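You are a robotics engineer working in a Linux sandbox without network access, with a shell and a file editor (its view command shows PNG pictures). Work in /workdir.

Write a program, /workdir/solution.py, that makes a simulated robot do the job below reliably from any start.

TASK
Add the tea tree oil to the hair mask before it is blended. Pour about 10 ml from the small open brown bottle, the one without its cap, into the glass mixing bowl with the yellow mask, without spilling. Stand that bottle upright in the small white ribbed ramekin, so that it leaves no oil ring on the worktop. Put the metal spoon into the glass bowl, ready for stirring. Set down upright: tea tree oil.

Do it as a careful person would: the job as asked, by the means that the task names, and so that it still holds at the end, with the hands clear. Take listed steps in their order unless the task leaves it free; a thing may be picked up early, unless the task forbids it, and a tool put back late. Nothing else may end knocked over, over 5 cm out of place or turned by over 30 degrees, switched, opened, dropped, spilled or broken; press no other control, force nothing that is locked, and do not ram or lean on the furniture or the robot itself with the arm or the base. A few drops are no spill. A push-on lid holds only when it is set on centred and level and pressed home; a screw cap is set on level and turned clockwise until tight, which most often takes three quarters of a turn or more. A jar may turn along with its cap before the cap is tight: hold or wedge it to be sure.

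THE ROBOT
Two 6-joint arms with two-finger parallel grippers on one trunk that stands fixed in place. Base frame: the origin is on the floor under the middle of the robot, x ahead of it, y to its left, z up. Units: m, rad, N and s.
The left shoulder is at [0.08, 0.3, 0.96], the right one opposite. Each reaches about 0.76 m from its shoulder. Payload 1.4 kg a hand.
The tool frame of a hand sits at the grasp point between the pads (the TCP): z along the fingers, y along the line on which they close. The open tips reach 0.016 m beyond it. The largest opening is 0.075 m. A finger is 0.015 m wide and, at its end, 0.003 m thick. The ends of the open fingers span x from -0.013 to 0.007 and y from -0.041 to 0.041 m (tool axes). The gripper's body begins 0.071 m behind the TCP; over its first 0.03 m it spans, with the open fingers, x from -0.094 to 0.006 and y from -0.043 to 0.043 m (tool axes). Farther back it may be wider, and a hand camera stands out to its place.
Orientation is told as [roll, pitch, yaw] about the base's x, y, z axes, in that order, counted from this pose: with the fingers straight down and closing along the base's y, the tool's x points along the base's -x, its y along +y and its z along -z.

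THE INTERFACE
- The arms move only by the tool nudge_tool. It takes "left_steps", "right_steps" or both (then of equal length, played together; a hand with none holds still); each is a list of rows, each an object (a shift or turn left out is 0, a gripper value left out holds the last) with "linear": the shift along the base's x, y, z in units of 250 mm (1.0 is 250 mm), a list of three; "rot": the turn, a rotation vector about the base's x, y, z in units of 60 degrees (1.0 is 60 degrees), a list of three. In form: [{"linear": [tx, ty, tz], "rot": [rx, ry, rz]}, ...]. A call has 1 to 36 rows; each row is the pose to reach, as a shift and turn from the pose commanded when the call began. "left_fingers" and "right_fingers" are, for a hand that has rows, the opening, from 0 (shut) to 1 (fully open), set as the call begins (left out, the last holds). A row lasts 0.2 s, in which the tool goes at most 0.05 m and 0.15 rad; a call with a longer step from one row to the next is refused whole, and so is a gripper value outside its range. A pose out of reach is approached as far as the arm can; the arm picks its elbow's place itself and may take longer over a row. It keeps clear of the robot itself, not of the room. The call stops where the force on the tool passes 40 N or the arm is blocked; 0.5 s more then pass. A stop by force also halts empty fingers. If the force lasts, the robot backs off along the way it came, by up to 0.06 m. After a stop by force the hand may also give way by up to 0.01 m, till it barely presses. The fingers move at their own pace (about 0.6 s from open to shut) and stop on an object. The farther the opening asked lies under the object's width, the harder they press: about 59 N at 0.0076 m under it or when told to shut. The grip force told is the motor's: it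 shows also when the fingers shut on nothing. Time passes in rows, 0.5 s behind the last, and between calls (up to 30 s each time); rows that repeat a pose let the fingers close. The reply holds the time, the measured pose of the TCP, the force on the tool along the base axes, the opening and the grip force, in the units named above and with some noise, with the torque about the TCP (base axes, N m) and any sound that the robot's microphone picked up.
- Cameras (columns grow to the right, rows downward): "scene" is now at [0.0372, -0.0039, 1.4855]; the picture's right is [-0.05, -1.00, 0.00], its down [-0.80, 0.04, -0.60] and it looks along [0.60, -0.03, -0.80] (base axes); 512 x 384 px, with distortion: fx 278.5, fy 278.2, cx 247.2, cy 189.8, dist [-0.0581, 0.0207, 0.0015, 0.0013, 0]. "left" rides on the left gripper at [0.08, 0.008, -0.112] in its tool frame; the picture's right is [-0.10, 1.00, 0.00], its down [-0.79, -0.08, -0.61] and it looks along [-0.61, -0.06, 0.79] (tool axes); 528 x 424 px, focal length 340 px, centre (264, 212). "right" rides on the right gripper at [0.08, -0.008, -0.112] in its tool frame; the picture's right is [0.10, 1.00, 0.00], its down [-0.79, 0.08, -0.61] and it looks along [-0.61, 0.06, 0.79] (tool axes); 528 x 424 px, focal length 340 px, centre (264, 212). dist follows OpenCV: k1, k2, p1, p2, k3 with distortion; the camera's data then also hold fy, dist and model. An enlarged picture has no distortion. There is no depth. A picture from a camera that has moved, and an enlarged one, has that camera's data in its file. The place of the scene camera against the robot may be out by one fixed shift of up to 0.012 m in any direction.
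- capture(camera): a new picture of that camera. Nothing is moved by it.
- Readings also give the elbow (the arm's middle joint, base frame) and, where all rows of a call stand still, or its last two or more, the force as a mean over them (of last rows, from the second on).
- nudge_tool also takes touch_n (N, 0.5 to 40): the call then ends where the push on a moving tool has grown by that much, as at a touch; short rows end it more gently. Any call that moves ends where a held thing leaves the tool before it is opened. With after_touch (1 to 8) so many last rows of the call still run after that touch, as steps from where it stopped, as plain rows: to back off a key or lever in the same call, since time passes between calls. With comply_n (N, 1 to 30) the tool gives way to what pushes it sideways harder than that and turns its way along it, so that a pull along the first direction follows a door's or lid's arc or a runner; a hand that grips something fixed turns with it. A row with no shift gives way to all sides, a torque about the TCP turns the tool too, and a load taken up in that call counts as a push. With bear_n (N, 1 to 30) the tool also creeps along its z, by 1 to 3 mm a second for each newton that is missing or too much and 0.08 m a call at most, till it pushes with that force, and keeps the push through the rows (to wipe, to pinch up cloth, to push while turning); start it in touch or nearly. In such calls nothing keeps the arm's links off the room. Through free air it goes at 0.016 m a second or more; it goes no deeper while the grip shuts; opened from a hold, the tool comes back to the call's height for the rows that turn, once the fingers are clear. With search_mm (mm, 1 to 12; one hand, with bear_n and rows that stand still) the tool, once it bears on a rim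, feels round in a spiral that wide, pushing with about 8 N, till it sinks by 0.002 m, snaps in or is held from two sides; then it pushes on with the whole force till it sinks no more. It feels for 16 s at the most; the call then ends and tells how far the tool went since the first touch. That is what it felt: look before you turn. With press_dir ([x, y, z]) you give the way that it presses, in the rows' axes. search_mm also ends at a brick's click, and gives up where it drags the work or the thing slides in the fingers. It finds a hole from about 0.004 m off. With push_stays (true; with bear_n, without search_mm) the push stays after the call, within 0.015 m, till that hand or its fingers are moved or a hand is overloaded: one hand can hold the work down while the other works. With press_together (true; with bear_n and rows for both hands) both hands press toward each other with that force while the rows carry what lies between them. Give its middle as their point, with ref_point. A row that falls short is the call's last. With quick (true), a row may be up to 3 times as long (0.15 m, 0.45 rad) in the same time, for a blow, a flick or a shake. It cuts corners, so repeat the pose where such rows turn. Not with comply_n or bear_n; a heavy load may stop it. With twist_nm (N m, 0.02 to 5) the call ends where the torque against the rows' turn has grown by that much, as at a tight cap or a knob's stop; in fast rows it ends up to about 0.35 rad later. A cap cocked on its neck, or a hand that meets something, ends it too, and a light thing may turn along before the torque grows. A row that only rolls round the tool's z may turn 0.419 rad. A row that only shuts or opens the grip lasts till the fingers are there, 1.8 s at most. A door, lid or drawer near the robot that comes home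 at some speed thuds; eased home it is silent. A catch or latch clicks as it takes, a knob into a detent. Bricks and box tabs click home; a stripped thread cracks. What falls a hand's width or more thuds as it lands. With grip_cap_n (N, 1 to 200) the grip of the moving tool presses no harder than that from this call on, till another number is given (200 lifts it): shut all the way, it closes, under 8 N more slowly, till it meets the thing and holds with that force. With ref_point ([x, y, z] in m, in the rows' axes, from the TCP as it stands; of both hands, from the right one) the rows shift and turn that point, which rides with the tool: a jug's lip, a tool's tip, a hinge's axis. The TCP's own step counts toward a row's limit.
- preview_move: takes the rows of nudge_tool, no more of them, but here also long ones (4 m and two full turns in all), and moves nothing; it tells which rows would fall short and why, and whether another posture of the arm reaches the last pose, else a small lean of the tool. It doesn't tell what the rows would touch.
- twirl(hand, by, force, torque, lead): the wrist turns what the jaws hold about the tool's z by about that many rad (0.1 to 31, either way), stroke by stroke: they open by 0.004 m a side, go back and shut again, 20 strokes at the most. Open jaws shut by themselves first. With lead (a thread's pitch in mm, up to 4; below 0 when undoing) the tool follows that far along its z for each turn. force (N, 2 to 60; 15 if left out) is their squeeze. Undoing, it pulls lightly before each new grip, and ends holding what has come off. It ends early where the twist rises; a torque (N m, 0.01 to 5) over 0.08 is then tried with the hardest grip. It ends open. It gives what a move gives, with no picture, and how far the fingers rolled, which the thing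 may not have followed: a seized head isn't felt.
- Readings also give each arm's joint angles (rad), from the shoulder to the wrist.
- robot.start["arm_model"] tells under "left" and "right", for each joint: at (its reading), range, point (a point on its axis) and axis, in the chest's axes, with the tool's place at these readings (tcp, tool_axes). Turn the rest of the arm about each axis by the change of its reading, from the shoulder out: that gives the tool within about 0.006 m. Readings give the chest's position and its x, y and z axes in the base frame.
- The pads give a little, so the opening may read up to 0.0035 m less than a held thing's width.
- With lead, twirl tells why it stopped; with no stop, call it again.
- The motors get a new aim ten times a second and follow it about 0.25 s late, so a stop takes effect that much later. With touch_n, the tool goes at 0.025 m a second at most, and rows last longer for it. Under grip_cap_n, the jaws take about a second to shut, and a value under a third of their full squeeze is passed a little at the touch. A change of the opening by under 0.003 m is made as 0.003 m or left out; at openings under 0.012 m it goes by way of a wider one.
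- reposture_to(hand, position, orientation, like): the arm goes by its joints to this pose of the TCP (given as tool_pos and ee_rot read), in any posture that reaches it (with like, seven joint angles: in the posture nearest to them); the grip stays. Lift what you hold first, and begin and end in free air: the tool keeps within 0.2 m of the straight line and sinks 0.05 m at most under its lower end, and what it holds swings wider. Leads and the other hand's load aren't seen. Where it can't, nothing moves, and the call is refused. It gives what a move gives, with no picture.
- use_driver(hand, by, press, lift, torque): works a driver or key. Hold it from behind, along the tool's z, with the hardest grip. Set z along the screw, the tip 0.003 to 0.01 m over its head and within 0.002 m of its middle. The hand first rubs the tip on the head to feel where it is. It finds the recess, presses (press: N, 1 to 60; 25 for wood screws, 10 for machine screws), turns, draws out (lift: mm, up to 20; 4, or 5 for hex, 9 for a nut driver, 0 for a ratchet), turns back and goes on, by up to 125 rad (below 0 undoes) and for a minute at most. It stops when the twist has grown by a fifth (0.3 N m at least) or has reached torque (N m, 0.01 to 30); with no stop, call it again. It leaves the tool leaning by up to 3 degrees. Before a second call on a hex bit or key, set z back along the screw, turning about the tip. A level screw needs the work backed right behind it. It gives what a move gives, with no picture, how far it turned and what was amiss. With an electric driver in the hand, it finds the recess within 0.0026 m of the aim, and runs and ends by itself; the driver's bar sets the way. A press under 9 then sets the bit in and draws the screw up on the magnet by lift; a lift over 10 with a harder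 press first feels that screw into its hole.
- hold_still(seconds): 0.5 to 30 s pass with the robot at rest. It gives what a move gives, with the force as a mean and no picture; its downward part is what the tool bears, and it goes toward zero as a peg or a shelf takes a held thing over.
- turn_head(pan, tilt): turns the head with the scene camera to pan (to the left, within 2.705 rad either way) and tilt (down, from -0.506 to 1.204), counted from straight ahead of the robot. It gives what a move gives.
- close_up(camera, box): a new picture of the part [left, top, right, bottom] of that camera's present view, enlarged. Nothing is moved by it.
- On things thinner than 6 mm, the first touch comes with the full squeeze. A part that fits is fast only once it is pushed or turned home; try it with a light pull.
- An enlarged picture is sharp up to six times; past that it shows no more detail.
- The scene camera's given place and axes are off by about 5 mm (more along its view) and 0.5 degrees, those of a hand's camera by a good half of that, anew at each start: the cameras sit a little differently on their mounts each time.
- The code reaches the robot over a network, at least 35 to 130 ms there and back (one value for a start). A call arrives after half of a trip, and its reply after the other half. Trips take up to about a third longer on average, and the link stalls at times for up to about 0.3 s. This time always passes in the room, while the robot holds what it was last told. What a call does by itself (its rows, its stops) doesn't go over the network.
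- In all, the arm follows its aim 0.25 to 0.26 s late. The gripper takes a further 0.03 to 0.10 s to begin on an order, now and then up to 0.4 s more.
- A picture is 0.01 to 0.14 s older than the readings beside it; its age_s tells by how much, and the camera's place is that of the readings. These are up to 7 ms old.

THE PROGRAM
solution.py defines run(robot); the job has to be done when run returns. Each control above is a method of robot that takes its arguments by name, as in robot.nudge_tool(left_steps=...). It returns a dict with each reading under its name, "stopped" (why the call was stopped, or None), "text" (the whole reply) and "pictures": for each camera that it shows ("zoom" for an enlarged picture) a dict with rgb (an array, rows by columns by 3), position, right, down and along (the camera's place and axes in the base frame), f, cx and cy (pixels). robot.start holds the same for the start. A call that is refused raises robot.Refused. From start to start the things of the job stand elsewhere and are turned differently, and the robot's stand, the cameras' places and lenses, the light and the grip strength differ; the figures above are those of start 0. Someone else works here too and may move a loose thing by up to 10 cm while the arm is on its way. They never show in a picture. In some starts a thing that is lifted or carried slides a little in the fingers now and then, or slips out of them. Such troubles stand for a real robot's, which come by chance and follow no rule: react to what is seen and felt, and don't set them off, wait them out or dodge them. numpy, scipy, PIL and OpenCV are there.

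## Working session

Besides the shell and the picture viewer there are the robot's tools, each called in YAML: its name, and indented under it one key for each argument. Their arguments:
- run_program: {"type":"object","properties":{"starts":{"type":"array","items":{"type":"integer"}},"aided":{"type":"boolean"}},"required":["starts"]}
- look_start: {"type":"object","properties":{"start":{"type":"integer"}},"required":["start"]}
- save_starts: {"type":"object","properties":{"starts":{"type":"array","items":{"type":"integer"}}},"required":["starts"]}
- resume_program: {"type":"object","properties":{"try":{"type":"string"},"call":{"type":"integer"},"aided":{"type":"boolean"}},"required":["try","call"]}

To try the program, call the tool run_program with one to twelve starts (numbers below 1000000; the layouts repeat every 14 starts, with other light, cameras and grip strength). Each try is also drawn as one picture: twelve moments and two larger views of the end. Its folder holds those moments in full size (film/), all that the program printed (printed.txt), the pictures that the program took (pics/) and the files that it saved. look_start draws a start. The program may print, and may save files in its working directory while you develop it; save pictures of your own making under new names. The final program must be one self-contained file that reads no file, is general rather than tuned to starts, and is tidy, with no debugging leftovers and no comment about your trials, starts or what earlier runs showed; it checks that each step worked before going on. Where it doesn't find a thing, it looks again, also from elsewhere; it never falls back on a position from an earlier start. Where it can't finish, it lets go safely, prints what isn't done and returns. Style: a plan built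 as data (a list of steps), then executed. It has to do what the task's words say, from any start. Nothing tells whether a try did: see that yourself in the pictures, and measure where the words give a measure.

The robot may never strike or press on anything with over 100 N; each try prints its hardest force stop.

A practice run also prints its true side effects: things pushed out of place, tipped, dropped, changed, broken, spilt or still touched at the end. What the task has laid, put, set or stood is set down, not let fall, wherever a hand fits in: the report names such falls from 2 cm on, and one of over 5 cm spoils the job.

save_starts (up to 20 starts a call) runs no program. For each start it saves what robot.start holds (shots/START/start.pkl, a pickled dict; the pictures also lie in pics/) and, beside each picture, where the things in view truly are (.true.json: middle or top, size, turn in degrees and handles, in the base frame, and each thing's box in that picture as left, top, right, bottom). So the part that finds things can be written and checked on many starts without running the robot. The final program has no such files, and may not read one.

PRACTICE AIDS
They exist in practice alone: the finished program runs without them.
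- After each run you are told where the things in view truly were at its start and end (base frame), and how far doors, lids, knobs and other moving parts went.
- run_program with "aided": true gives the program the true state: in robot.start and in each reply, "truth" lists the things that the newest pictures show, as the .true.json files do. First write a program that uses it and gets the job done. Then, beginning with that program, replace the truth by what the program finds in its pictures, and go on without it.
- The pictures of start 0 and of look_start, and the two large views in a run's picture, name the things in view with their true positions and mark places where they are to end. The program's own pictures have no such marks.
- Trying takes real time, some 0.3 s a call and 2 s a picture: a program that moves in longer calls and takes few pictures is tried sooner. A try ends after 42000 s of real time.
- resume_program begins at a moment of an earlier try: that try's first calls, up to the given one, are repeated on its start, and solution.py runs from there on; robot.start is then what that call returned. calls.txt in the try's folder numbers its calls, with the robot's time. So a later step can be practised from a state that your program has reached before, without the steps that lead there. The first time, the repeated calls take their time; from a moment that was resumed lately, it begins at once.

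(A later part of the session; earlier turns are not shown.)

View /workdir/tmp/m1.png

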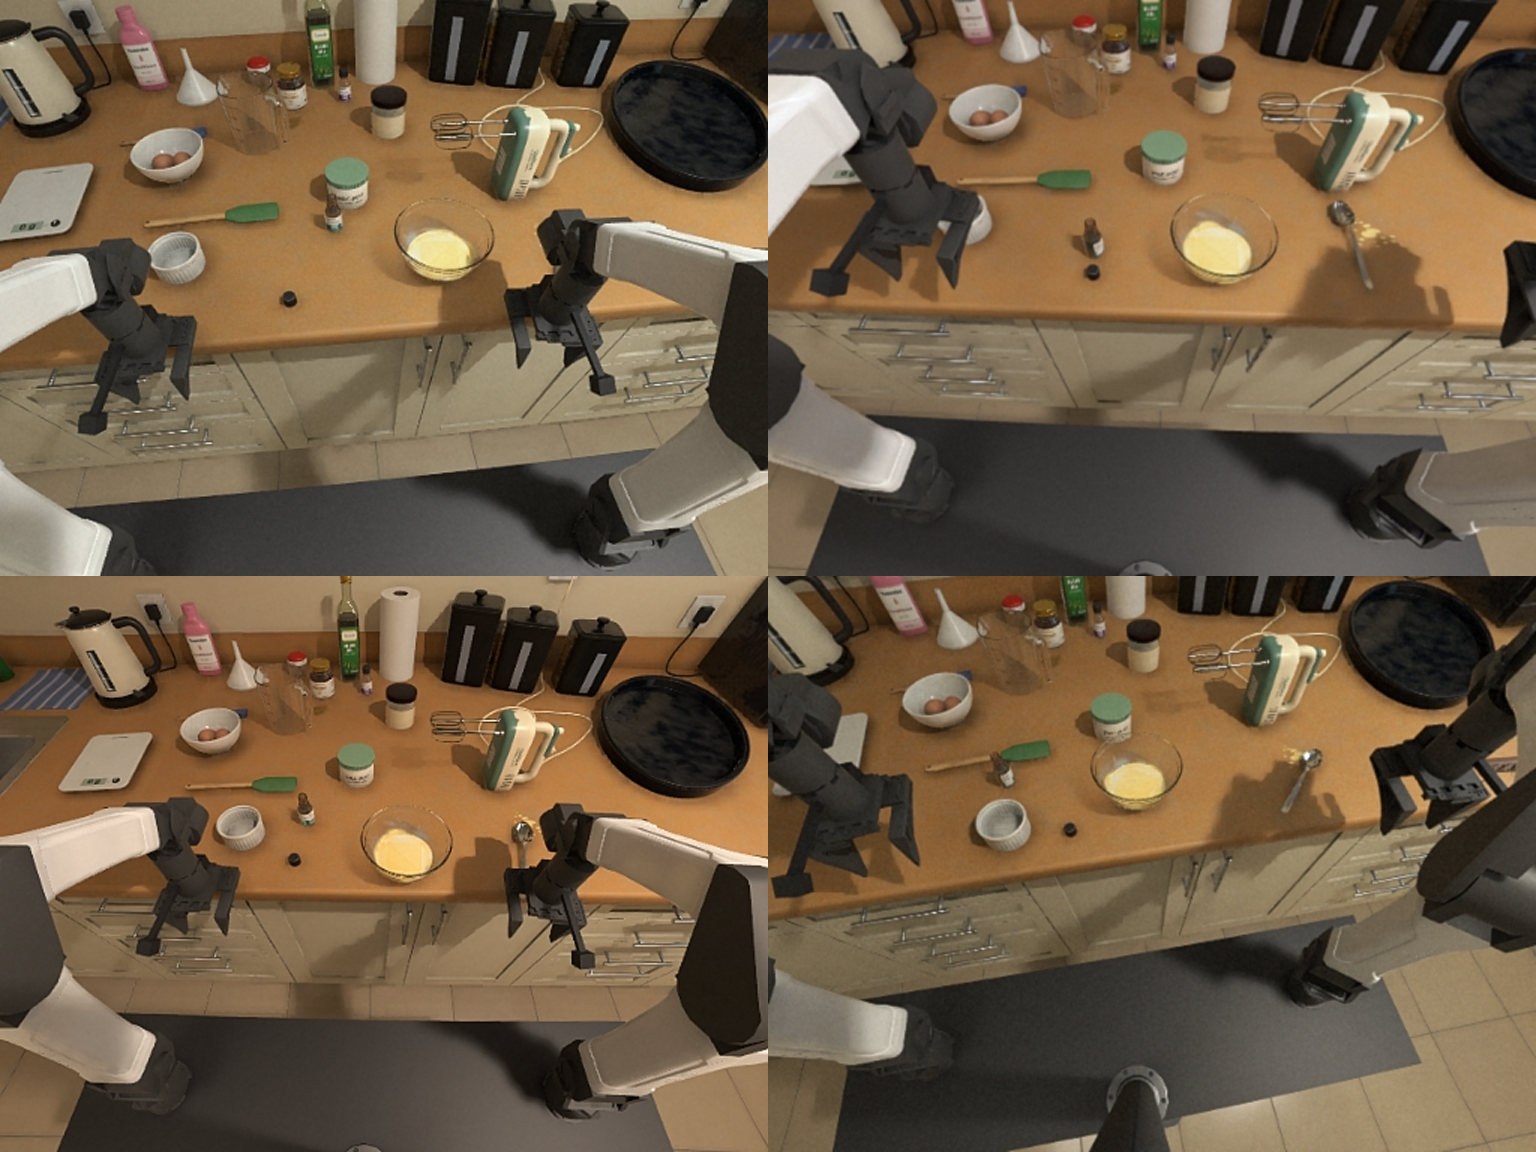

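```bash
cd /workdir; cat > solution.py <<'EOF'
import numpy as np, time, os
from scipy.spatial.transform import Rotation as Rot

def proj(p, X):
    d = np.array(X) - p['position']
    x, y, z = d @ p['right'], d @ p['down'], d @ p['along']
    return p['cx'] + p['f'] * x / z, p['cy'] + p['f'] * y / z

def run(robot):
    s = robot.start
    print(os.getcwd(), [m for m in dir(robot) if not m.startswith('_')])
    print(s.get('truth'))
    n = 6
    r = robot.nudge_tool(left_steps=[{'linear': [0, 0, 0.2 / .25 * (i + 1) / n]} for i in range(n)],
                         right_steps=[{'linear': [0, 0, 0.2 / .25 * (i + 1) / n]} for i in range(n)])
    print(r['text'], r.keys(), r['pictures'].keys())
    r = robot.nudge_tool(left_steps=[{'linear': [-0.3 * (i + 1) / n, 0.25 / .25 * (i + 1) / n, 0]} for i in range(n)],
                         right_steps=[{'linear': [-0.3 * (i + 1) / n, -0.25 / .25 * (i + 1) / n, 0]} for i in range(n)])
    print(r['text'])
    r = robot.turn_head(pan=0.0, tilt=0.85)
    print(r['text'], r['pictures'].keys())
    r = robot.capture(camera='scene')
    print(r['text'])
    p = r['pictures']['scene']
    print(r['truth'])
    for t in r['truth']['things'] if isinstance(r['truth'], dict) else r['truth']:
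        if t['name'] in ('tea tree oil bottle', 'glass mixing bowl', 'ramekin', 'spoon'):
            u, v = proj(p, t['centre'])
            w = 32 if 'bottle' in t['name'] else 50
            z = robot.close_up(camera='scene', box=[int(u - w), int(v - w * .75), int(u + w), int(v + w * .75)])
            print(z['text'], {k: (v.shape if k == 'rgb' else v) for k, v in z['pictures']['zoom'].items()})
EOF
```

```text
(no output)
```

run_program:
  starts: [0]
  aided: true

```text
start 0: the program ran to its end; ended at 5 s after 8 calls; force stops 0; side effects: none; picture: runs/003_start0/film.png
truly, at the start (base frame, m): tea tree oil bottle middle [0.544, 0.037, 0.94], turned 18.0 degrees; glass mixing bowl middle [0.528, -0.124, 0.937], turned 174.0 degrees; ramekin middle [0.543, 0.285, 0.923], turned 140.0 degrees; spoon middle [0.513, -0.382, 0.909], turned 162.0 degrees; lid middle [0.45, 0.1, 0.909], turned -90.0 degrees; silicone spatula middle [0.668, 0.26, 0.906], turned -87.0 degrees; top left kitchen unit drawer middle [0.628, 0.478, 0.77], slid to 0.0 (shut 0.0, open 0.475); middle kitchen unit cupboard door middle [0.429, -0.371, 0.505], turned to 0.0 degrees (shut 0.0, open 94.0); hand mixer middle [0.704, -0.383, 0.988], turned -88.0 degrees; left beater middle [0.674, -0.258, 1.051], turned 90.0 degrees; right beater middle [0.717, -0.258, 1.051], turned 90.0 degrees; second left kitchen unit drawer middle [0.628, 0.478, 0.628], slid to 0.0 (shut 0.0, open 0.475)
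truly, at the end (base frame, m): tea tree oil bottle middle [0.544, 0.037, 0.94], turned 18.0 degrees; glass mixing bowl middle [0.528, -0.124, 0.937], turned 174.0 degrees; ramekin middle [0.543, 0.285, 0.923], turned 140.0 degrees; spoon middle [0.513, -0.382, 0.909], turned 162.0 degrees; comb middle [0.46, -0.86, 0.902], turned -95.0 degrees; kitchen scale tare button middle [0.673, 0.569, 0.919], slid to -0.0 (shut 0.0, open 0.002)
truly, parts that move: top left kitchen unit drawer slides from 0 (shut) to 475 (open) mm: 0 at the start, 0 to 0 on the way, 0 at the end; middle kitchen unit cupboard door turns from 0 (shut) to 94 (open) degrees: 0 at the start, 0 to 0 on the way, 0 at the end; second left kitchen unit drawer slides from 0 (shut) to 475 (open) mm: 0 at the start, 0 to 0 on the way, 0 at the end; kitchen scale tare button slides from 0 (shut) to 2 (open) mm: -0 at the start, -0 to -0 on the way, -0 at the end
-0.5486, 1.0312]
right_ee_rot: [-0.019, -0.009, -0.002]
right_ft_force: [-2.6, 2.4, -3.3]
right_torque: [-0.06, 0.0, -0.06]
right_opening: 0.075
right_gripper_force: 0.0
right_joint angles: [-0.862, 0.211, 0.0, 1.384, 1.525, 1.576, -0.86]
right_elbow: [0.1091, -0.3569, 1.218]
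chest position: [0.0001, 0.0, 0.96]
chest axes: [[1.0, 0.0, 0.0], [0.0, 1.0, 0.0], [0.0, 0.0, 1.0]]
head pan, tilt: [-0.002, 0.848] dict_keys([])
taken
[{'name': 'tea tree oil bottle', 'centre': [0.544, 0.037, 0.94], 'size': [0.032, 0.032, 0.08], 'yaw': 18.0, 'tilt': 0, 'foot_top_z': [0.9, 0.98]}, {'name': 'glass mixing bowl', 'centre': [0.528, -0.124, 0.937], 'size': [0.169, 0.166, 0.075], 'yaw': 174.0, 'tilt': 0, 'foot_top_z': [0.9, 0.975]}, {'name': 'ramekin', 'centre': [0.543, 0.285, 0.923], 'size': [0.09, 0.088, 0.046], 'yaw': 140.0, 'tilt': 0, 'foot_top_z': [0.9, 0.946]}, {'name': 'spoon', 'centre': [0.513, -0.382, 0.909], 'size': [0.189, 0.039, 0.018], 'yaw': 162.0, 'tilt': 0, 'foot_top_z': [0.9, 0.918], 'handles': [[0.538, -0.39, 0.908]]}, {'name': 'kitchen scale tare button', 'centre': [0.673, 0.569, 0.919], 'handles': [[0.673, 0.569, 0.921]], 'moves': 'slides', 'axis': [0.0, 0.0, -1.0], 'now': -0.0, 'shut_open': [0.0, 0.002]}]
7.96 times; it has an f, cx and cy of its own {'position': array([ 4.2500e-02, -2.0000e-04,  1.4923e+00]), 'right': array([-0.0021, -1.    ,  0.    ]), 'down': array([-0.7506,  0.0016, -0.6608]), 'along': array([ 0.6608, -0.0014, -0.7506]), 'f': 2216.8, 'cx': 377.4, 'cy': 230.5, 'age_s': 0.043, 'rgb': (384, 512, 3)}
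5.08 times; it has an f, cx and cy of its own {'position': array([ 4.2500e-02, -2.0000e-04,  1.4923e+00]), 'right': array([-0.0021, -1.    ,  0.    ]), 'down': array([-0.7506,  0.0016, -0.6608]), 'along': array([ 0.6608, -0.0014, -0.7506]), 'f': 1415.1, 'cx': 21.6, 'cy': 188.6, 'age_s': 0.019, 'rgb': (384, 512, 3)}
4.97 times; it has an f, cx and cy of its own {'position': array([ 4.2500e-02, -2.0000e-04,  1.4923e+00]), 'right': array([-0.0021, -1.    ,  0.    ]), 'down': array([-0.7506,  0.0016, -0.6608]), 'along': array([ 0.6608, -0.0014, -0.7506]), 'f': 1383.4, 'cx': 792.1, 'cy': 194.3, 'age_s': 0.019, 'rgb': (384, 512, 3)}
4.93 times; it has an f, cx and cy of its own {'position': array([ 4.2500e-02, -2.0000e-04,  1.4923e+00]), 'right': array([-0.0021, -1.    ,  0.    ]), 'down': array([-0.7506,  0.0016, -0.6608]), 'along': array([ 0.6608, -0.0014, -0.7506]), 'f': 1374.1, 'cx': -450.0, 'cy': 133.9, 'age_s': 0.042, 'rgb': (384, 512, 3)}
```

```bash
cd /workdir; ls -R runs/003_start0; cat runs/003_start0/calls.txt; head -60 runs/003_start0/printed.txt | cut -c1-600
```

```text
runs/003_start0:
calls.txt
film
film.png
pics
printed.txt
solution.py

runs/003_start0/film:
00_0s.png
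01_0s.png
02_0s.png
03_5s.png
04_5s.png
05_5s.png
06_5s.png
07_5s.png
08_5s.png
09_5s.png
10_5s.png
11_5s.png

runs/003_start0/pics:
000_left.json
000_left.png
000_right.json
000_right.png
000_scene.json
000_scene.png
004_scene.json
004_scene.png
005_zoom.json
005_zoom.png
006_zoom.json
006_zoom.png
007_zoom.json
007_zoom.png
008_zoom.json
008_zoom.png
1 1.6 s nudge_tool
2 3.4 s nudge_tool
3 4.5 s turn_head
4 4.6 s capture
5 4.7 s close_up
6 4.8 s close_up
7 4.9 s close_up
8 5.0 s close_up
/workdir/runs/003_start0 ['Refused', 'start']
[{'name': 'tea tree oil bottle', 'centre': [0.544, 0.037, 0.94], 'size': [0.032, 0.032, 0.08], 'yaw': 18.0, 'tilt': 0, 'foot_top_z': [0.9, 0.98]}, {'name': 'glass mixing bowl', 'centre': [0.528, -0.124, 0.937], 'size': [0.169, 0.166, 0.075], 'yaw': 174.0, 'tilt': 0, 'foot_top_z': [0.9, 0.975]}, {'name': 'ramekin', 'centre': [0.543, 0.285, 0.923], 'size': [0.09, 0.088, 0.046], 'yaw': 140.0, 'tilt': 0, 'foot_top_z': [0.9, 0.946]}, {'name': 'spoon', 'centre': [0.513, -0.382, 0.909], 'size': [0.189, 0.039, 0.018], 'yaw': 162.0, 'tilt': 0, 'foot_top_z': [0.9, 0.918], 'handles': [[0.538, -0.39, 0.90
t: 1.6
left_tool_pos: [0.3131, 0.2992, 1.0316]
left_ee_rot: [0.005, -0.038, -0.009]
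left_ft_force: [-4.1, -0.8, -3.9]
left_torque: [-0.03, -0.27, -0.02]
left_opening: 0.075
left_gripper_force: 0.2
left_joint angles: [0.007, 0.079, 0.0, 1.532, 1.492, 1.574, -0.003]
left_elbow: [0.1009, 0.3, 1.2231]
left hand out of reach, approached as far as the arm can: row 5 (row 5: joint 4 at its end (1 is at the shoulder); short by 0.017 m and 0.0 rad)
right_tool_pos: [0.3044, -0.302, 1.0342]
right_ee_rot: [-0.003, -0.005, 0.002]
right_ft_force: [-4.7, -2.0, -4.8]
right_torque: [-0.02, -0.06, 0.05]
right_opening: 0.075
right_gripper_force: 0.1
right_joint angles: [-0.005, 0.075, 0.0, 1.529, 1.531, 1.574, -0.007]
right_elbow: [0.0999, -0.2999, 1.223]
right hand out of reach, approached as far as the arm can: row 5 (row 5: joint 4 at its end (1 is at the shoulder); short by 0.017 m and 0.0 rad)
left joints allow a turn about the tool's z of: [2.094, -2.094]
right joints allow a turn about the tool's z of: [2.094, -2.094]
chest position: [0.0001, 0.0, 0.96]
chest axes: [[1.0, 0.0, 0.0], [0.0, 1.0, 0.0], [0.0, 0.0, 1.0]]
head pan, tilt: [-0.047, 0.927] dict_keys(['stopped', 'text', 't', 'left_tool_pos', 'left_ee_rot', 'left_ft_force', 'left_torque', 'left_opening', 'left_gripper_force', 'left_joint angles', 'left_elbow', 'left hand out of reach, approached as far as the arm can', 'right_tool_pos', 'right_ee_rot', 'right_ft_force', 'right_torque', 'right_opening', 'right_gripper_force', 'right_joint angles', 'right_elbow', 'right hand out of reach, approached as far as the arm can', "left joints allow a turn about the tool's z of", "right joints allow a turn about the tool's z of", 'chest position', 'chest axes
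t: 3.4
left_tool_pos: [0.2481, 0.5285, 1.032]
left_ee_rot: [0.046, -0.035, -0.012]
left_ft_force: [-2.2, -1.4, -4.1]
left_torque: [0.29, -0.17, -0.03]
left_opening: 0.075
left_gripper_force: 0.0
left_joint angles: [-0.773, 0.173, 0.0, 1.426, 1.487, 1.578, -0.784]
left_elbow: [0.1071, 0.3458, 1.2199]
left hand out of reach, approached as far as the arm can: row 6 (row 6: joint 4 at its end (1 is at the shoulder); short by 0.032 m and 0.0 rad)
right_tool_pos: [0.2283, -0.5484, 1.0311]
right_ee_rot: [-0.019, -0.01, -0.002]
right_ft_force: [-3.5, 5.5, -4.6]
right_torque: [-0.05, -0.02, -0.04]
right_opening: 0.075
right_gripper_force: 0.0
right_joint angles: [-0.862, 0.211, 0.0, 1.384, 1.525, 1.576, -0.86]
right_elbow: [0.1091, -0.3569, 1.218]
left joints allow a turn about the tool's z of: [1.222, -0.349]
right joints allow a turn about the tool's z of: [0.0, 0.0]
chest position: [0.0001, 0.0, 0.96]
chest axes: [[1.0, 0.0, 0.0], [0.0, 1.0, 0.0], [0.0, 0.0, 1.0]]
head pan, tilt: [-0.047, 0.927]
t: 4.5
left_tool_pos: [0.2482, 0.5295, 1.0328]
left_ee_rot: [0.047, -0.037, -0.011]
left_ft_force: [-2.8, -2.6, -2.8]
left_torque: [0.28, -0.2, 0.02]
left_opening: 0.075
left_gripper_force: 0.3
left_joint angles: [-0.775, 0.173, 0.0, 1.422, 1.487, 1.578, -0.784]
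left_elbow: [0.1071, 0.3458, 1.2199]
right_tool_pos: [0.2283, -0.5486, 1.0312]
right_ee_rot: [-0.019, -0.009, -0.002]
```

View /workdir/runs/003_start0/film.png

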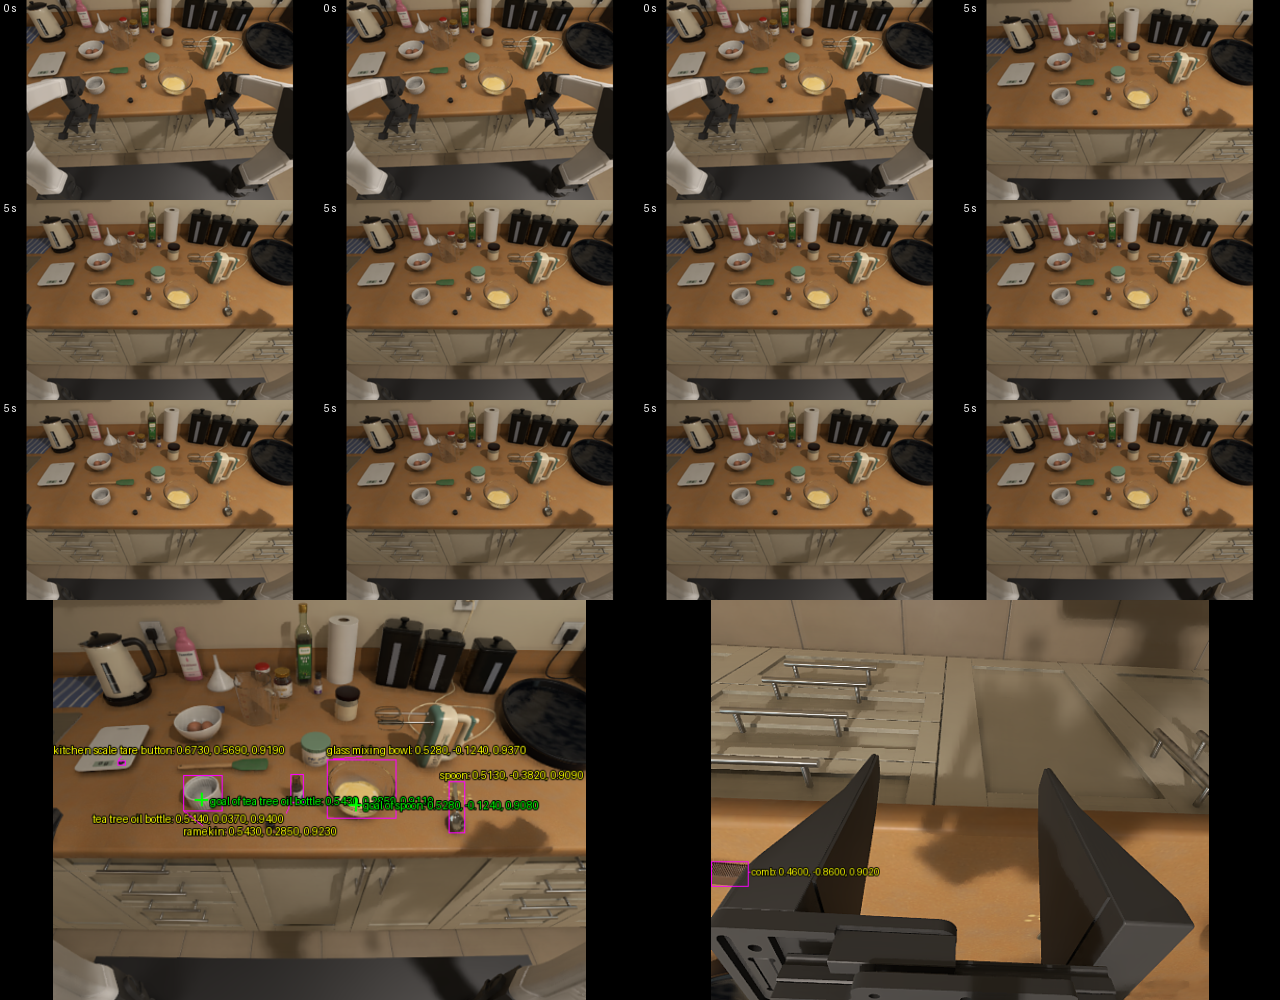

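```bash
cd /workdir; cat > mont.py <<'EOF'
import sys, cv2, numpy as np
def mont(files, out, cols=2, scale=1.0, label=True):
    ims=[cv2.imread(f) if isinstance(f,str) else f for f in files]
    if scale!=1: ims=[cv2.resize(i,None,fx=scale,fy=scale,interpolation=cv2.INTER_AREA if scale<1 else cv2.INTER_CUBIC) for i in ims]
    h=max(i.shape[0] for i in ims); w=max(i.shape[1] for i in ims)
    rows=(len(ims)+cols-1)//cols
    M=np.zeros((rows*h,cols*w,3),np.uint8)
    for k,i in enumerate(ims):
        r,c=divmod(k,cols); M[r*h:r*h+i.shape[0],c*w:c*w+i.shape[1]]=i
        if label and isinstance(files[k],str):
            p=files[k].split('/'); t=(p[1] if len(p)>3 else '')+' '+p[-1][:-4]
            cv2.putText(M,t,(c*w+3,r*h+13),0,0.42,(0,255,255),1)
    cv2.imwrite(out,M)
if __name__=='__main__':
    mont(sys.argv[4:],sys.argv[1],int(sys.argv[2]),float(sys.argv[3]))
EOF
python3 mont.py tmp/a.png 2 1.3 runs/003_start0/pics/*zoom.png
```

```text
(no output)
```

View /workdir/tmp/a.png

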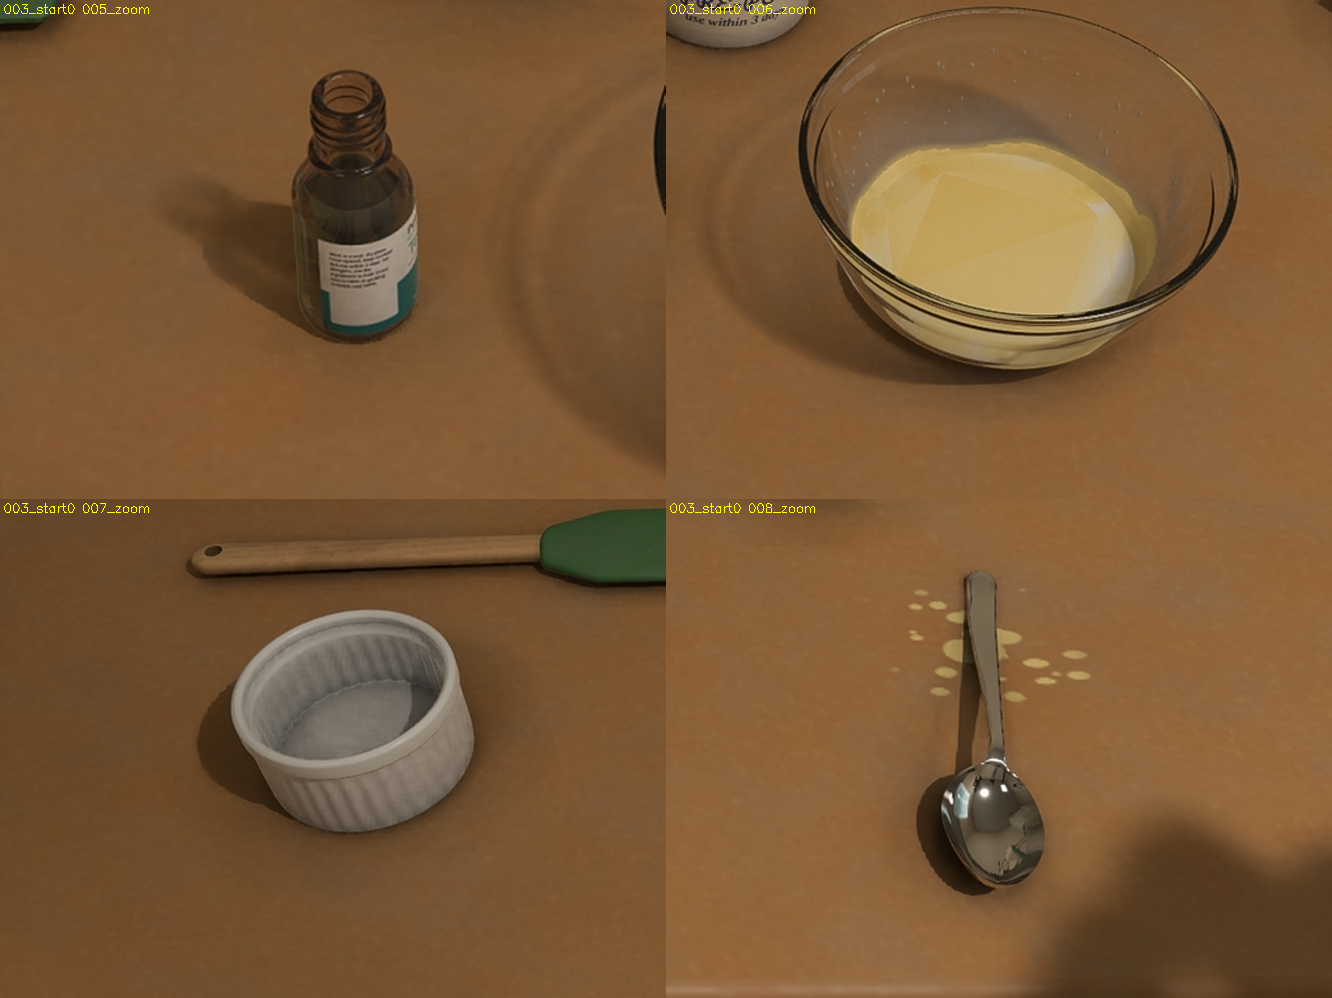

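```bash
cd /workdir; mkdir -p dev; cat > dev/base.py <<'EOF'
import numpy as np
import cv2
from scipy.spatial.transform import Rotation as Rot, Slerp
from scipy import optimize, ndimage

UP = np.array([0.0, 0.0, 1.0])
HOME_AXES = np.diag([-1.0, 1.0, -1.0])
JOINTS = [0, 1, 3, 4, 5, 6]

def unit(v):
    v = np.asarray(v, float)
    return v / np.linalg.norm(v)

def rotv(v):
    return cv2.Rodrigues(np.asarray(v, float))[0]

def logr(R):
    return Rot.from_matrix(R).as_rotvec()

def tool_axes(heading, lean, roll=0.0):
    """Fingers leaning forward from straight down by `lean`, toward `heading`."""
    return rotv(UP * heading) @ rotv([0, -lean, 0]) @ HOME_AXES @ rotv([0, 0, roll])

class Kin:
    def __init__(self, model, chest):
        self.at = np.array(model['at'])[JOINTS]
        self.lim = np.array(model['range'])[JOINTS]
        self.point = np.array(model['point'])[JOINTS] + chest
        self.axis = np.array([unit(model['axis'][j]) for j in JOINTS])
        self.tcp = np.array(model['tcp']) + chest
        self.axes = Rot.from_matrix(np.array(model['tool_axes']).T).as_matrix()

    def fk(self, q, full=False):
        R, t = np.eye(3), np.zeros(3)
        pts, axs = [], []
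        for k in range(6):
            pts.append(R @ self.point[k] + t)
            axs.append(R @ self.axis[k])
            S = rotv(self.axis[k] * (q[k] - self.at[k]))
            t = t + R @ (self.point[k] - S @ self.point[k])
            R = R @ S
        if full:
            return R @ self.tcp + t, R @ self.axes, np.array(pts), np.array(axs)
        return R @ self.tcp + t, R @ self.axes

    def ik(self, p, R, q0):
        q = np.array(q0, float)
        for _ in range(40):
            p1, R1, pts, axs = self.fk(q, True)
            e = np.r_[p - p1, 0.2 * cv2.Rodrigues(R @ R1.T)[0].ravel()]
            if np.abs(e).max() < 1e-4:
                return q
            J = np.vstack([np.cross(axs, p1 - pts).T, 0.2 * axs.T])
            d = np.linalg.solve(J.T @ J + 1e-5 * np.eye(6), J.T @ e)
            q += d * min(1.0, 0.4 / np.abs(d).max())
        return None

    def margin(self, q):
        return -1.0 if q is None else min((q - self.lim[:, 0]).min(), (self.lim[:, 1] - q).min())
EOF
cat > dev/t1.py <<'EOF'
import pickle,sys,json
sys.path.insert(0,'dev')
from base import *
np.set_printoptions(precision=2,suppress=True,linewidth=150)
d=pickle.load(open('shots/0/start.pkl','rb'))
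K=Kin(d['arm_model']['left'],np.array(d['chest position']))
print(K.fk(np.array([-0.775, 0.173, 1.422, 1.487, 1.578, -0.784]))[0], K.lim)
for i in range(14):
    T={t['name']:t for t in json.load(open(f'shots/{i}/pics/000_scene.true.json'))['things']}
    b=np.array(T['tea tree oil bottle']['centre']); w=np.array(T['glass mixing bowl']['centre'])
    hb=np.arctan2(b[1]-.3,b[0]-.06); hw=np.arctan2(w[1]-.3,w[0]-.06)
    lean=np.radians(50)
    q=K.ik(b,tool_axes(hb,lean),K.at)
    print(i,'grasp',q,round(K.margin(q),2))
    for name,tiltdir in (('fwd',0),('left',np.pi/2),('right',-np.pi/2),('fl',np.pi/4),('fr',-np.pi/4)):
        best=None
        for dh in np.radians(np.arange(-90,91,10)):
            h=hw+dh; dirv=np.array([np.cos(h+tiltdir),np.sin(h+tiltdir),0]); ax=np.cross(UP,dirv)
            q=K.at; m=9
            lip=np.array([w[0],w[1],1.02])
            for a in np.radians(np.arange(0,111,10)):
                R=rotv(ax*a); p=lip-R@UP*0.04+UP*0.04*max(0,np.cos(a))
                q=K.ik(p,R@tool_axes(h,lean),q)
                if q is None: m=-1;break
                m=min(m,K.margin(q))
            if best is None or m>best[0]: best=(m,np.degrees(dh),q)
        print('   ',name,round(best[0],2),round(best[1]),best[2])
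EOF
python3 dev/t1.py
```

```text
[0.25 0.53 1.03] [[-2.58  3.02]
 [-1.54  2.06]
 [ 0.03  3.05]
 [-1.54  1.54]
 [ 0.03  3.11]
 [-2.06  2.06]]
0 grasp [0.5  0.52 1.54 0.21 1.57 0.  ] 1.32
    fwd -1 -90 None
    left -1 -90 None
    right -1 -90 None
    fl -1 -90 None
    fr -1 -90 None
1 grasp [0.32 0.56 1.47 0.24 1.57 0.  ] 1.3
    fwd -1 -90 None
    left 0.17 30 [ 0.53  0.82  1.74 -1.21  1.36  1.89]
    right 0.17 -30 [ 0.67  0.82  1.74 -1.21  1.78 -1.89]
    fl -1 -90 None
    fr -1 -90 None
2 grasp [ 0.23  0.93  0.85  0.49  1.57 -0.  ] 0.81
    fwd -1 -90 None
    left -1 -90 None
    right -1 -90 None
    fl -1 -90 None
    fr -1 -90 None
3 grasp [0.42 0.7  1.24 0.33 1.57 0.  ] 1.2
    fwd -1 -90 None
    left 0.17 30 [ 0.71  0.81  1.75 -1.22  1.36  1.89]
    right 0.17 -30 [ 0.85  0.81  1.75 -1.22  1.78 -1.89]
    fl -1 -90 None
    fr -1 -90 None
4 grasp [0.47 0.85 0.98 0.43 1.57 0.  ] 0.95
    fwd -1 -90 None
    left -1 -90 None
    right -1 -90 None
    fl -1 -90 None
    fr -1 -90 None
5 grasp [0.47 0.1  2.1  0.07 1.57 0.  ] 0.96
    fwd -1 -90 None
    left 0.2 40 [ 0.8   0.69  1.99 -1.34  1.58  1.84]
    right 0.2 -40 [ 0.84  0.69  1.99 -1.34  1.56 -1.84]
    fl 0.35 40 [0.58 0.84 1.1  0.49 0.4  1.57]
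    fr 0.35 -40 [ 1.07  0.84  1.1   0.49  2.75 -1.57]
6 grasp [0.32 0.42 1.69 0.16 1.57 0.  ] 1.36
    fwd -1 -90 None
    left 0.16 30 [ 0.67  0.66  2.06 -1.38  1.35  1.89]
    right 0.16 -30 [ 0.83  0.66  2.06 -1.38  1.79 -1.89]
    fl 0.36 40 [0.5  0.76 1.23 0.44 0.39 1.55]
    fr 0.36 -40 [ 1.    0.76  1.23  0.44  2.75 -1.55]
7 grasp [0.26 0.34 1.8  0.13 1.57 0.  ] 1.25
    fwd -1 -90 None
    left 0.22 40 [ 0.73  0.72  1.93 -1.3   1.58  1.84]
    right 0.22 -40 [ 0.77  0.72  1.93 -1.3   1.56 -1.84]
    fl -1 -90 None
    fr -1 -90 None
8 grasp [0.43 0.29 1.87 0.11 1.57 0.  ] 1.19
    fwd -1 -90 None
    left 0.21 40 [ 0.74  0.7   1.97 -1.33  1.58  1.84]
    right 0.21 -40 [ 0.78  0.7   1.97 -1.33  1.56 -1.84]
    fl 0.3 40 [0.52 0.85 1.07 0.49 0.4  1.57]
    fr 0.3 -40 [ 1.    0.85  1.07  0.49  2.74 -1.57]
9 grasp [0.52 0.62 1.37 0.27 1.57 0.  ] 1.26
    fwd -1 -90 None
    left -1 -90 None
    right -1 -90 None
    fl -1 -90 None
    fr -1 -90 None
10 grasp [0.42 0.78 1.1  0.38 1.57 0.  ] 1.07
    fwd -1 -90 None
    left 0.16 30 [ 0.57  0.66  2.06 -1.38  1.35  1.89]
    right 0.16 -30 [ 0.73  0.66  2.06 -1.38  1.79 -1.89]
    fl 0.36 40 [0.4  0.75 1.24 0.44 0.39 1.55]
    fr 0.36 -40 [ 0.91  0.75  1.24  0.44  2.75 -1.55]
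11 grasp [0.57 0.22 1.95 0.1  1.57 0.  ] 1.1
    fwd -1 -90 None
    left 0.22 40 [ 0.8   0.71  1.95 -1.32  1.58  1.84]
    right 0.22 -40 [ 0.84  0.71  1.95 -1.32  1.56 -1.84]
    fl -1 -90 None
    fr -1 -90 None
12 grasp [0.57 0.6  1.41 0.26 1.57 0.  ] 1.28
    fwd -1 -90 None
    left 0.12 20 [ 0.83  0.86  1.65 -1.19  1.15  1.94]
    right 0.12 -20 [ 1.05  0.87  1.65 -1.19  1.99 -1.94]
    fl -1 -90 None
    fr -1 -90 None
13 grasp [ 0.11  0.76  1.14  0.37  1.57 -0.  ] 1.11
    fwd -1 -90 None
    left -1 -90 None
    right -1 -90 None
    fl -1 -90 None
    fr -1 -90 None
```

```bash
cd /workdir; cat > dev/motion.py <<'EOF'
from base import *
import pickle

class Rig:
    def __init__(self, robot):
        self.robot = robot
        self.now = dict(robot.start)
        m = robot.start.get('arm_model')
        if m is None:
            m = pickle.load(open('/workdir/shots/0/start.pkl', 'rb'))['arm_model']
        self.kin = {h: Kin(m[h], np.array(robot.start.get('chest position', [0, 0, .96]))) for h in ('left', 'right')}
        self.log = []
        if 'left_tool_pos' not in self.now:
            self.call('hold_still', seconds=0.5)

    def call(self, name, **kw):
        r = getattr(self.robot, name)(**kw)
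        self.now.update(r)
        return r

    def pose(self, h):
        return np.array(self.now[h + '_tool_pos']), Rot.from_euler('xyz', self.now[h + '_ee_rot']).as_matrix() @ HOME_AXES

    def q(self, h):
        return np.array(self.now[h + '_joint angles'])[JOINTS]

    def rows(self, h, poses, step=0.04, turn=0.12):
        p0, R0 = self.pose(h)
        out = []
        pa, Ra = p0, R0
        for pb, Rb in poses:
            w = logr(Rb @ Ra.T)
            n = max(1, int(np.ceil(max(np.linalg.norm(pb - pa) / step, np.linalg.norm(w) / turn))))
            for i in range(1, n + 1):
                out.append((pa + (pb - pa) * i / n, rotv(w * i / n) @ Ra))
            pa, Ra = pb, Rb
        return out

    def play(self, h, poses, step=0.04, turn=0.12, **kw):
        path = self.rows(h, poses, step, turn)
        pa, Ra = self.pose(h)
        r = None
        while path:
            part, path = path[:30], path[30:]
            rows = [{'linear': ((p - pa) / 0.25).tolist(), 'rot': (logr(R @ Ra.T) / (np.pi / 3)).tolist()} for p, R in part]
            r = self.call('nudge_tool', **{h + '_steps': rows}, **kw)
            pa, Ra = part[-1]
            if r['stopped'] or 'out of reach' in r['text']:
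                print('!!', r['stopped'], [l for l in r['text'].split('\n') if 'reach' in l])
            if r['stopped']:
                break
        return r

    def joint_move(self, h, q1, **kw):
        q0 = self.q(h)
        n = max(2, int(np.abs(q1 - q0).max() / 0.08))
        K = self.kin[h]
        return self.play(h, [K.fk(q0 + (q1 - q0) * i / n) for i in range(1, n + 1)], **kw)

    def shot(self, cam):
        r = self.call('capture', camera=cam)
        p = r['pictures'][cam]
        self.log.append((cam, p, {k: v for k, v in self.now.items() if k not in ('pictures',)}))
        return p

    def zoom(self, cam, pic, X, half):
        u, v = project(pic, np.array(X))
        d = (np.array(X) - pic['position']) @ pic['along']
        w = half * pic['f'] / d
        H, W = pic['rgb'].shape[:2]
        hh = w * H / W
        u = np.clip(u, w, W - w); v = np.clip(v, hh, H - hh)
        r = self.call('close_up', camera=cam, box=[int(u - w), int(v - hh), int(u + w), int(v + hh)])
        p = r['pictures']['zoom']
        self.log.append((cam + '_zoom', p, {k: v for k, v in self.now.items() if k not in ('pictures',)}))
        return p

    def save(self):
        pickle.dump(self.log, open('log.pkl', 'wb'))

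def project(p, X):
    d = np.asarray(X, float) - p['position']
    z = d @ p['along']
    x, y = d @ p['right'] / z, d @ p['down'] / z
    if 'dist' in p:
        k1, k2, p1, p2, k3 = p['dist']
        r2 = x * x + y * y
        g = 1 + k1 * r2 + k2 * r2 ** 2 + k3 * r2 ** 3
        x, y = x * g + 2 * p1 * x * y + p2 * (r2 + 2 * x * x), y * g + p1 * (r2 + 2 * y * y) + 2 * p2 * x * y
    return np.stack([p['cx'] + p['f'] * x, p['cy'] + p.get('fy', p['f']) * y], -1)
EOF
cat > solution.py <<'EOF'
import sys
sys.path.insert(0, '/workdir/dev')
from motion import *

def run(robot):
    g = Rig(robot)
    T = {t['name']: t for t in robot.start['truth']}
    for h, s in (('left', 1), ('right', -1)):
        p, R = g.pose(h)
        g.play(h, [(np.array([p[0], p[1], 1.02]), R)])
    K = g.kin['right']
    g.joint_move('right', K.ik(np.array([0.3, -0.62, 1.12]), tool_axes(-0.9, 0.7), K.at))
    K = g.kin['left']
    g.call('turn_head', pan=0.2, tilt=0.75)
    X = np.array([0.55, 0.08, 1.2])
    for lean, roll, op in ((1.2, 0, 1), (1.2, 0, 0.45), (1.0, 1.57, 0.45), (1.0, -1.57, 0.45), (1.9, 1.57, 0.45), (1.9, -1.57, 0.45)):
        R = tool_axes(-0.45 if lean < 1.5 else -1.1, lean if lean < 1.5 else 1.5, roll)
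        q = K.ik(X, R, K.at)
        print(q, K.margin(q))
        if K.margin(q) < 0: continue
        g.joint_move('left', q, left_fingers=op)
        print(g.pose('left')[0] - X, np.degrees(logr(g.pose('left')[1] @ R.T)))
        p = g.shot('scene')
        g.zoom('scene', p, X - R[:, 2] * 0.08, 0.2)
    b = np.array(T['tea tree oil bottle']['centre'])
    hb = np.arctan2(b[1] - .3, b[0] - .06)
    R = tool_axes(hb, 0.85)
    d = np.array([np.cos(hb), np.sin(hb), 0])
    g.joint_move('left', K.ik(b - 0.06 * d + UP * 0.12, R, K.at), left_fingers=1)
    p = g.shot('left')
    g.play('left', [(b - 0.06 * d + UP * 0.05, R)])
    p = g.shot('left')
    g.zoom('left', p, b, 0.07)
    p = g.shot('scene')
    g.zoom('scene', p, b - 0.08 * d, 0.2)
    g.play('left', [(b - 0.04 * d + UP * 0.015, R)])
    p = g.shot('left')
    g.zoom('left', p, b, 0.07)
    p = g.shot('scene')
    g.zoom('scene', p, b - 0.08 * d, 0.2)
    print(g.now['text'])
    g.save()
EOF
```

```text
(no output)
```

run_program:
  starts: [0]
  aided: true

```text
start 0: the program ran to its end; ended at 52 s after 37 calls; force stops 0; side effects: none; picture: runs/004_start0/film.png
truly, at the start (base frame, m): tea tree oil bottle middle [0.544, 0.037, 0.94], turned 18.0 degrees; glass mixing bowl middle [0.528, -0.124, 0.937], turned 174.0 degrees; ramekin middle [0.543, 0.285, 0.923], turned 140.0 degrees; spoon middle [0.513, -0.382, 0.909], turned 162.0 degrees; lid middle [0.45, 0.1, 0.909], turned -90.0 degrees; silicone spatula middle [0.668, 0.26, 0.906], turned -87.0 degrees; top left kitchen unit drawer middle [0.628, 0.478, 0.77], slid to 0.0 (shut 0.0, open 0.475); middle kitchen unit cupboard door middle [0.429, -0.371, 0.505], turned to 0.0 degrees (shut 0.0, open 94.0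); hand mixer middle [0.704, -0.383, 0.988], turned -88.0 degrees; left beater middle [0.674, -0.258, 1.051], turned 90.0 degrees; right beater middle [0.717, -0.258, 1.051], turned 90.0 degrees; second left kitchen unit drawer middle [0.628, 0.478, 0.628], slid to 0.0 (shut 0.0, open 0.475)
truly, at the end (base frame, m): tea tree oil bottle middle [0.544, 0.037, 0.94], turned 18.0 degrees; glass mixing bowl middle [0.528, -0.124, 0.937], turned 174.0 degrees; ramekin middle [0.543, 0.285, 0.923], turned 140.0 degrees; spoon middle [0.513, -0.382, 0.909], turned 162.0 degrees; lid middle [0.45, 0.1, 0.909], turned -90.0 degrees; white storage pot middle [0.705, -0.015, 0.933], turned -84.0 degrees; green lid of the storage pot middle [0.705, -0.015, 0.962], turned -84.0 degrees; silicone spatula middle [0.668, 0.26, 0.906], turned -87.0 degrees; comb middle [0.46, -0.86, 0.902], turned -95.0 degrees; left beater middle [0.674, -0.258, 1.051], turned 90.0 degrees; right beater middle [0.717, -0.258, 1.051], turned 90.0 degrees; egg middle [0.83, 0.34, 0.928], turned -83.0 degrees; measuring jug middle [0.915, 0.175, 0.972], turned -125.0 degrees; egg bowl middle [0.825, 0.36, 0.934], turned -90.0 degrees; egg middle [0.83, 0.381, 0.927], turned 84.0 degrees; left kitchen unit cupboard door middle [0.429, 0.027, 0.505], turned to 0.0 degrees (shut 0.0, open 94.0)
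truly, parts that move: top left kitchen unit drawer slides from 0 (shut) to 475 (open) mm: 0 at the start, 0 to 0 on the way, 0 at the end; middle kitchen unit cupboard door turns from 0 (shut) to 94 (open) degrees: 0 at the start, 0 to 0 on the way, 0 at the end; second left kitchen unit drawer slides from 0 (shut) to 475 (open) mm: 0 at the start, 0 to 0 on the way, 0 at the end; left mixer spindle turns from 0 (shut) to 360 (open) degrees: -0 at the start, -0 to -0 on the way, -0 at the end; left kitchen unit cupboard door turns from 0 (shut) to 94 (open) degrees: 0 at the start, 0 to 0 on the way, 0 at the end
[ 0.41241107  0.3333891   0.98805479  0.62035445  1.53576939 -0.01369225] 0.9155355519978371
[-0.0004  0.0045  0.0067] [-0.11128283 -0.32786504  0.5079973 ]
[ 0.41241107  0.3333891   0.98805479  0.62035445  1.53576939 -0.01369225] 0.9155355519978371
[ 0.0013 -0.0019 -0.0015] [-0.0565518  -0.1636304  -0.23304567]
[ 0.52275619  0.37214448  0.92497154  0.84570276  1.63200879 -1.53070604] 0.5287839632672979
[-0.0005 -0.0002  0.0009] [-0.42613295 -0.04973541  0.25103515]
[0.30255625 0.39166644 0.89523661 0.85962214 1.4469236  1.48985024] 0.5696397559779356
[-0.0002 -0.0033 -0.0042] [ 0.66268754 -0.64373953 -0.59630704]
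[ 0.24047103  0.15502752  1.66006973 -0.13601248  0.71415647 -1.65209023] 0.4073997714305484
[ 0.0043 -0.0015 -0.0045] [0.05740977 1.65094981 0.14623302]
[ 0.11458005  0.43870666  1.28361372 -0.02385886  0.58920378  1.46355816] 0.5542937829451556
[-0.0057  0.0005  0.0076] [ 1.31954444 -1.20666376 -0.08998232]
3.16 times; it has an f, cx and cy of its own
```

```bash
cd /workdir; cat > dev/t2.py <<'EOF'
import sys; sys.path.insert(0,'dev'); sys.path.insert(0,'.')
from motion import *
from mont import mont
L=pickle.load(open('runs/004_start0/log.pkl','rb'))
ims=[]
for cam,p,r in L:
    if cam!='scene_zoom': continue
    im=cv2.resize(p['rgb'][:,:,::-1].copy(),None,fx=1.5,fy=1.5,interpolation=cv2.INTER_CUBIC)
    im=(255*(im/255.)**0.6).astype(np.uint8)
    P=np.array(r['left_tool_pos']);R=Rot.from_euler('xyz',r['left_ee_rot']).as_matrix()@HOME_AXES
    for k,c in enumerate([(0,0,255),(0,255,0),(255,0,0)]):
        a=project(p,P)*1.5;b=project(p,P+R[:,k]*0.03)*1.5
        cv2.line(im,tuple(a.astype(int)),tuple(b.astype(int)),c,1)
    a=project(p,P+R@[0.08,0.008,-0.112])*1.5
    cv2.circle(im,tuple(a.astype(int)),3,(0,255,255))
    ims.append(im)
mont(ims[1:5],'tmp/a.png',2)
mont(ims[5:],'tmp/b.png',2)
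mont([p['rgb'][:,:,::-1] for c,p,r in L if c.startswith('left')][1:],'tmp/c.png',2,1.3)
EOF
python3 dev/t2.py
```

```text
(no output)
```

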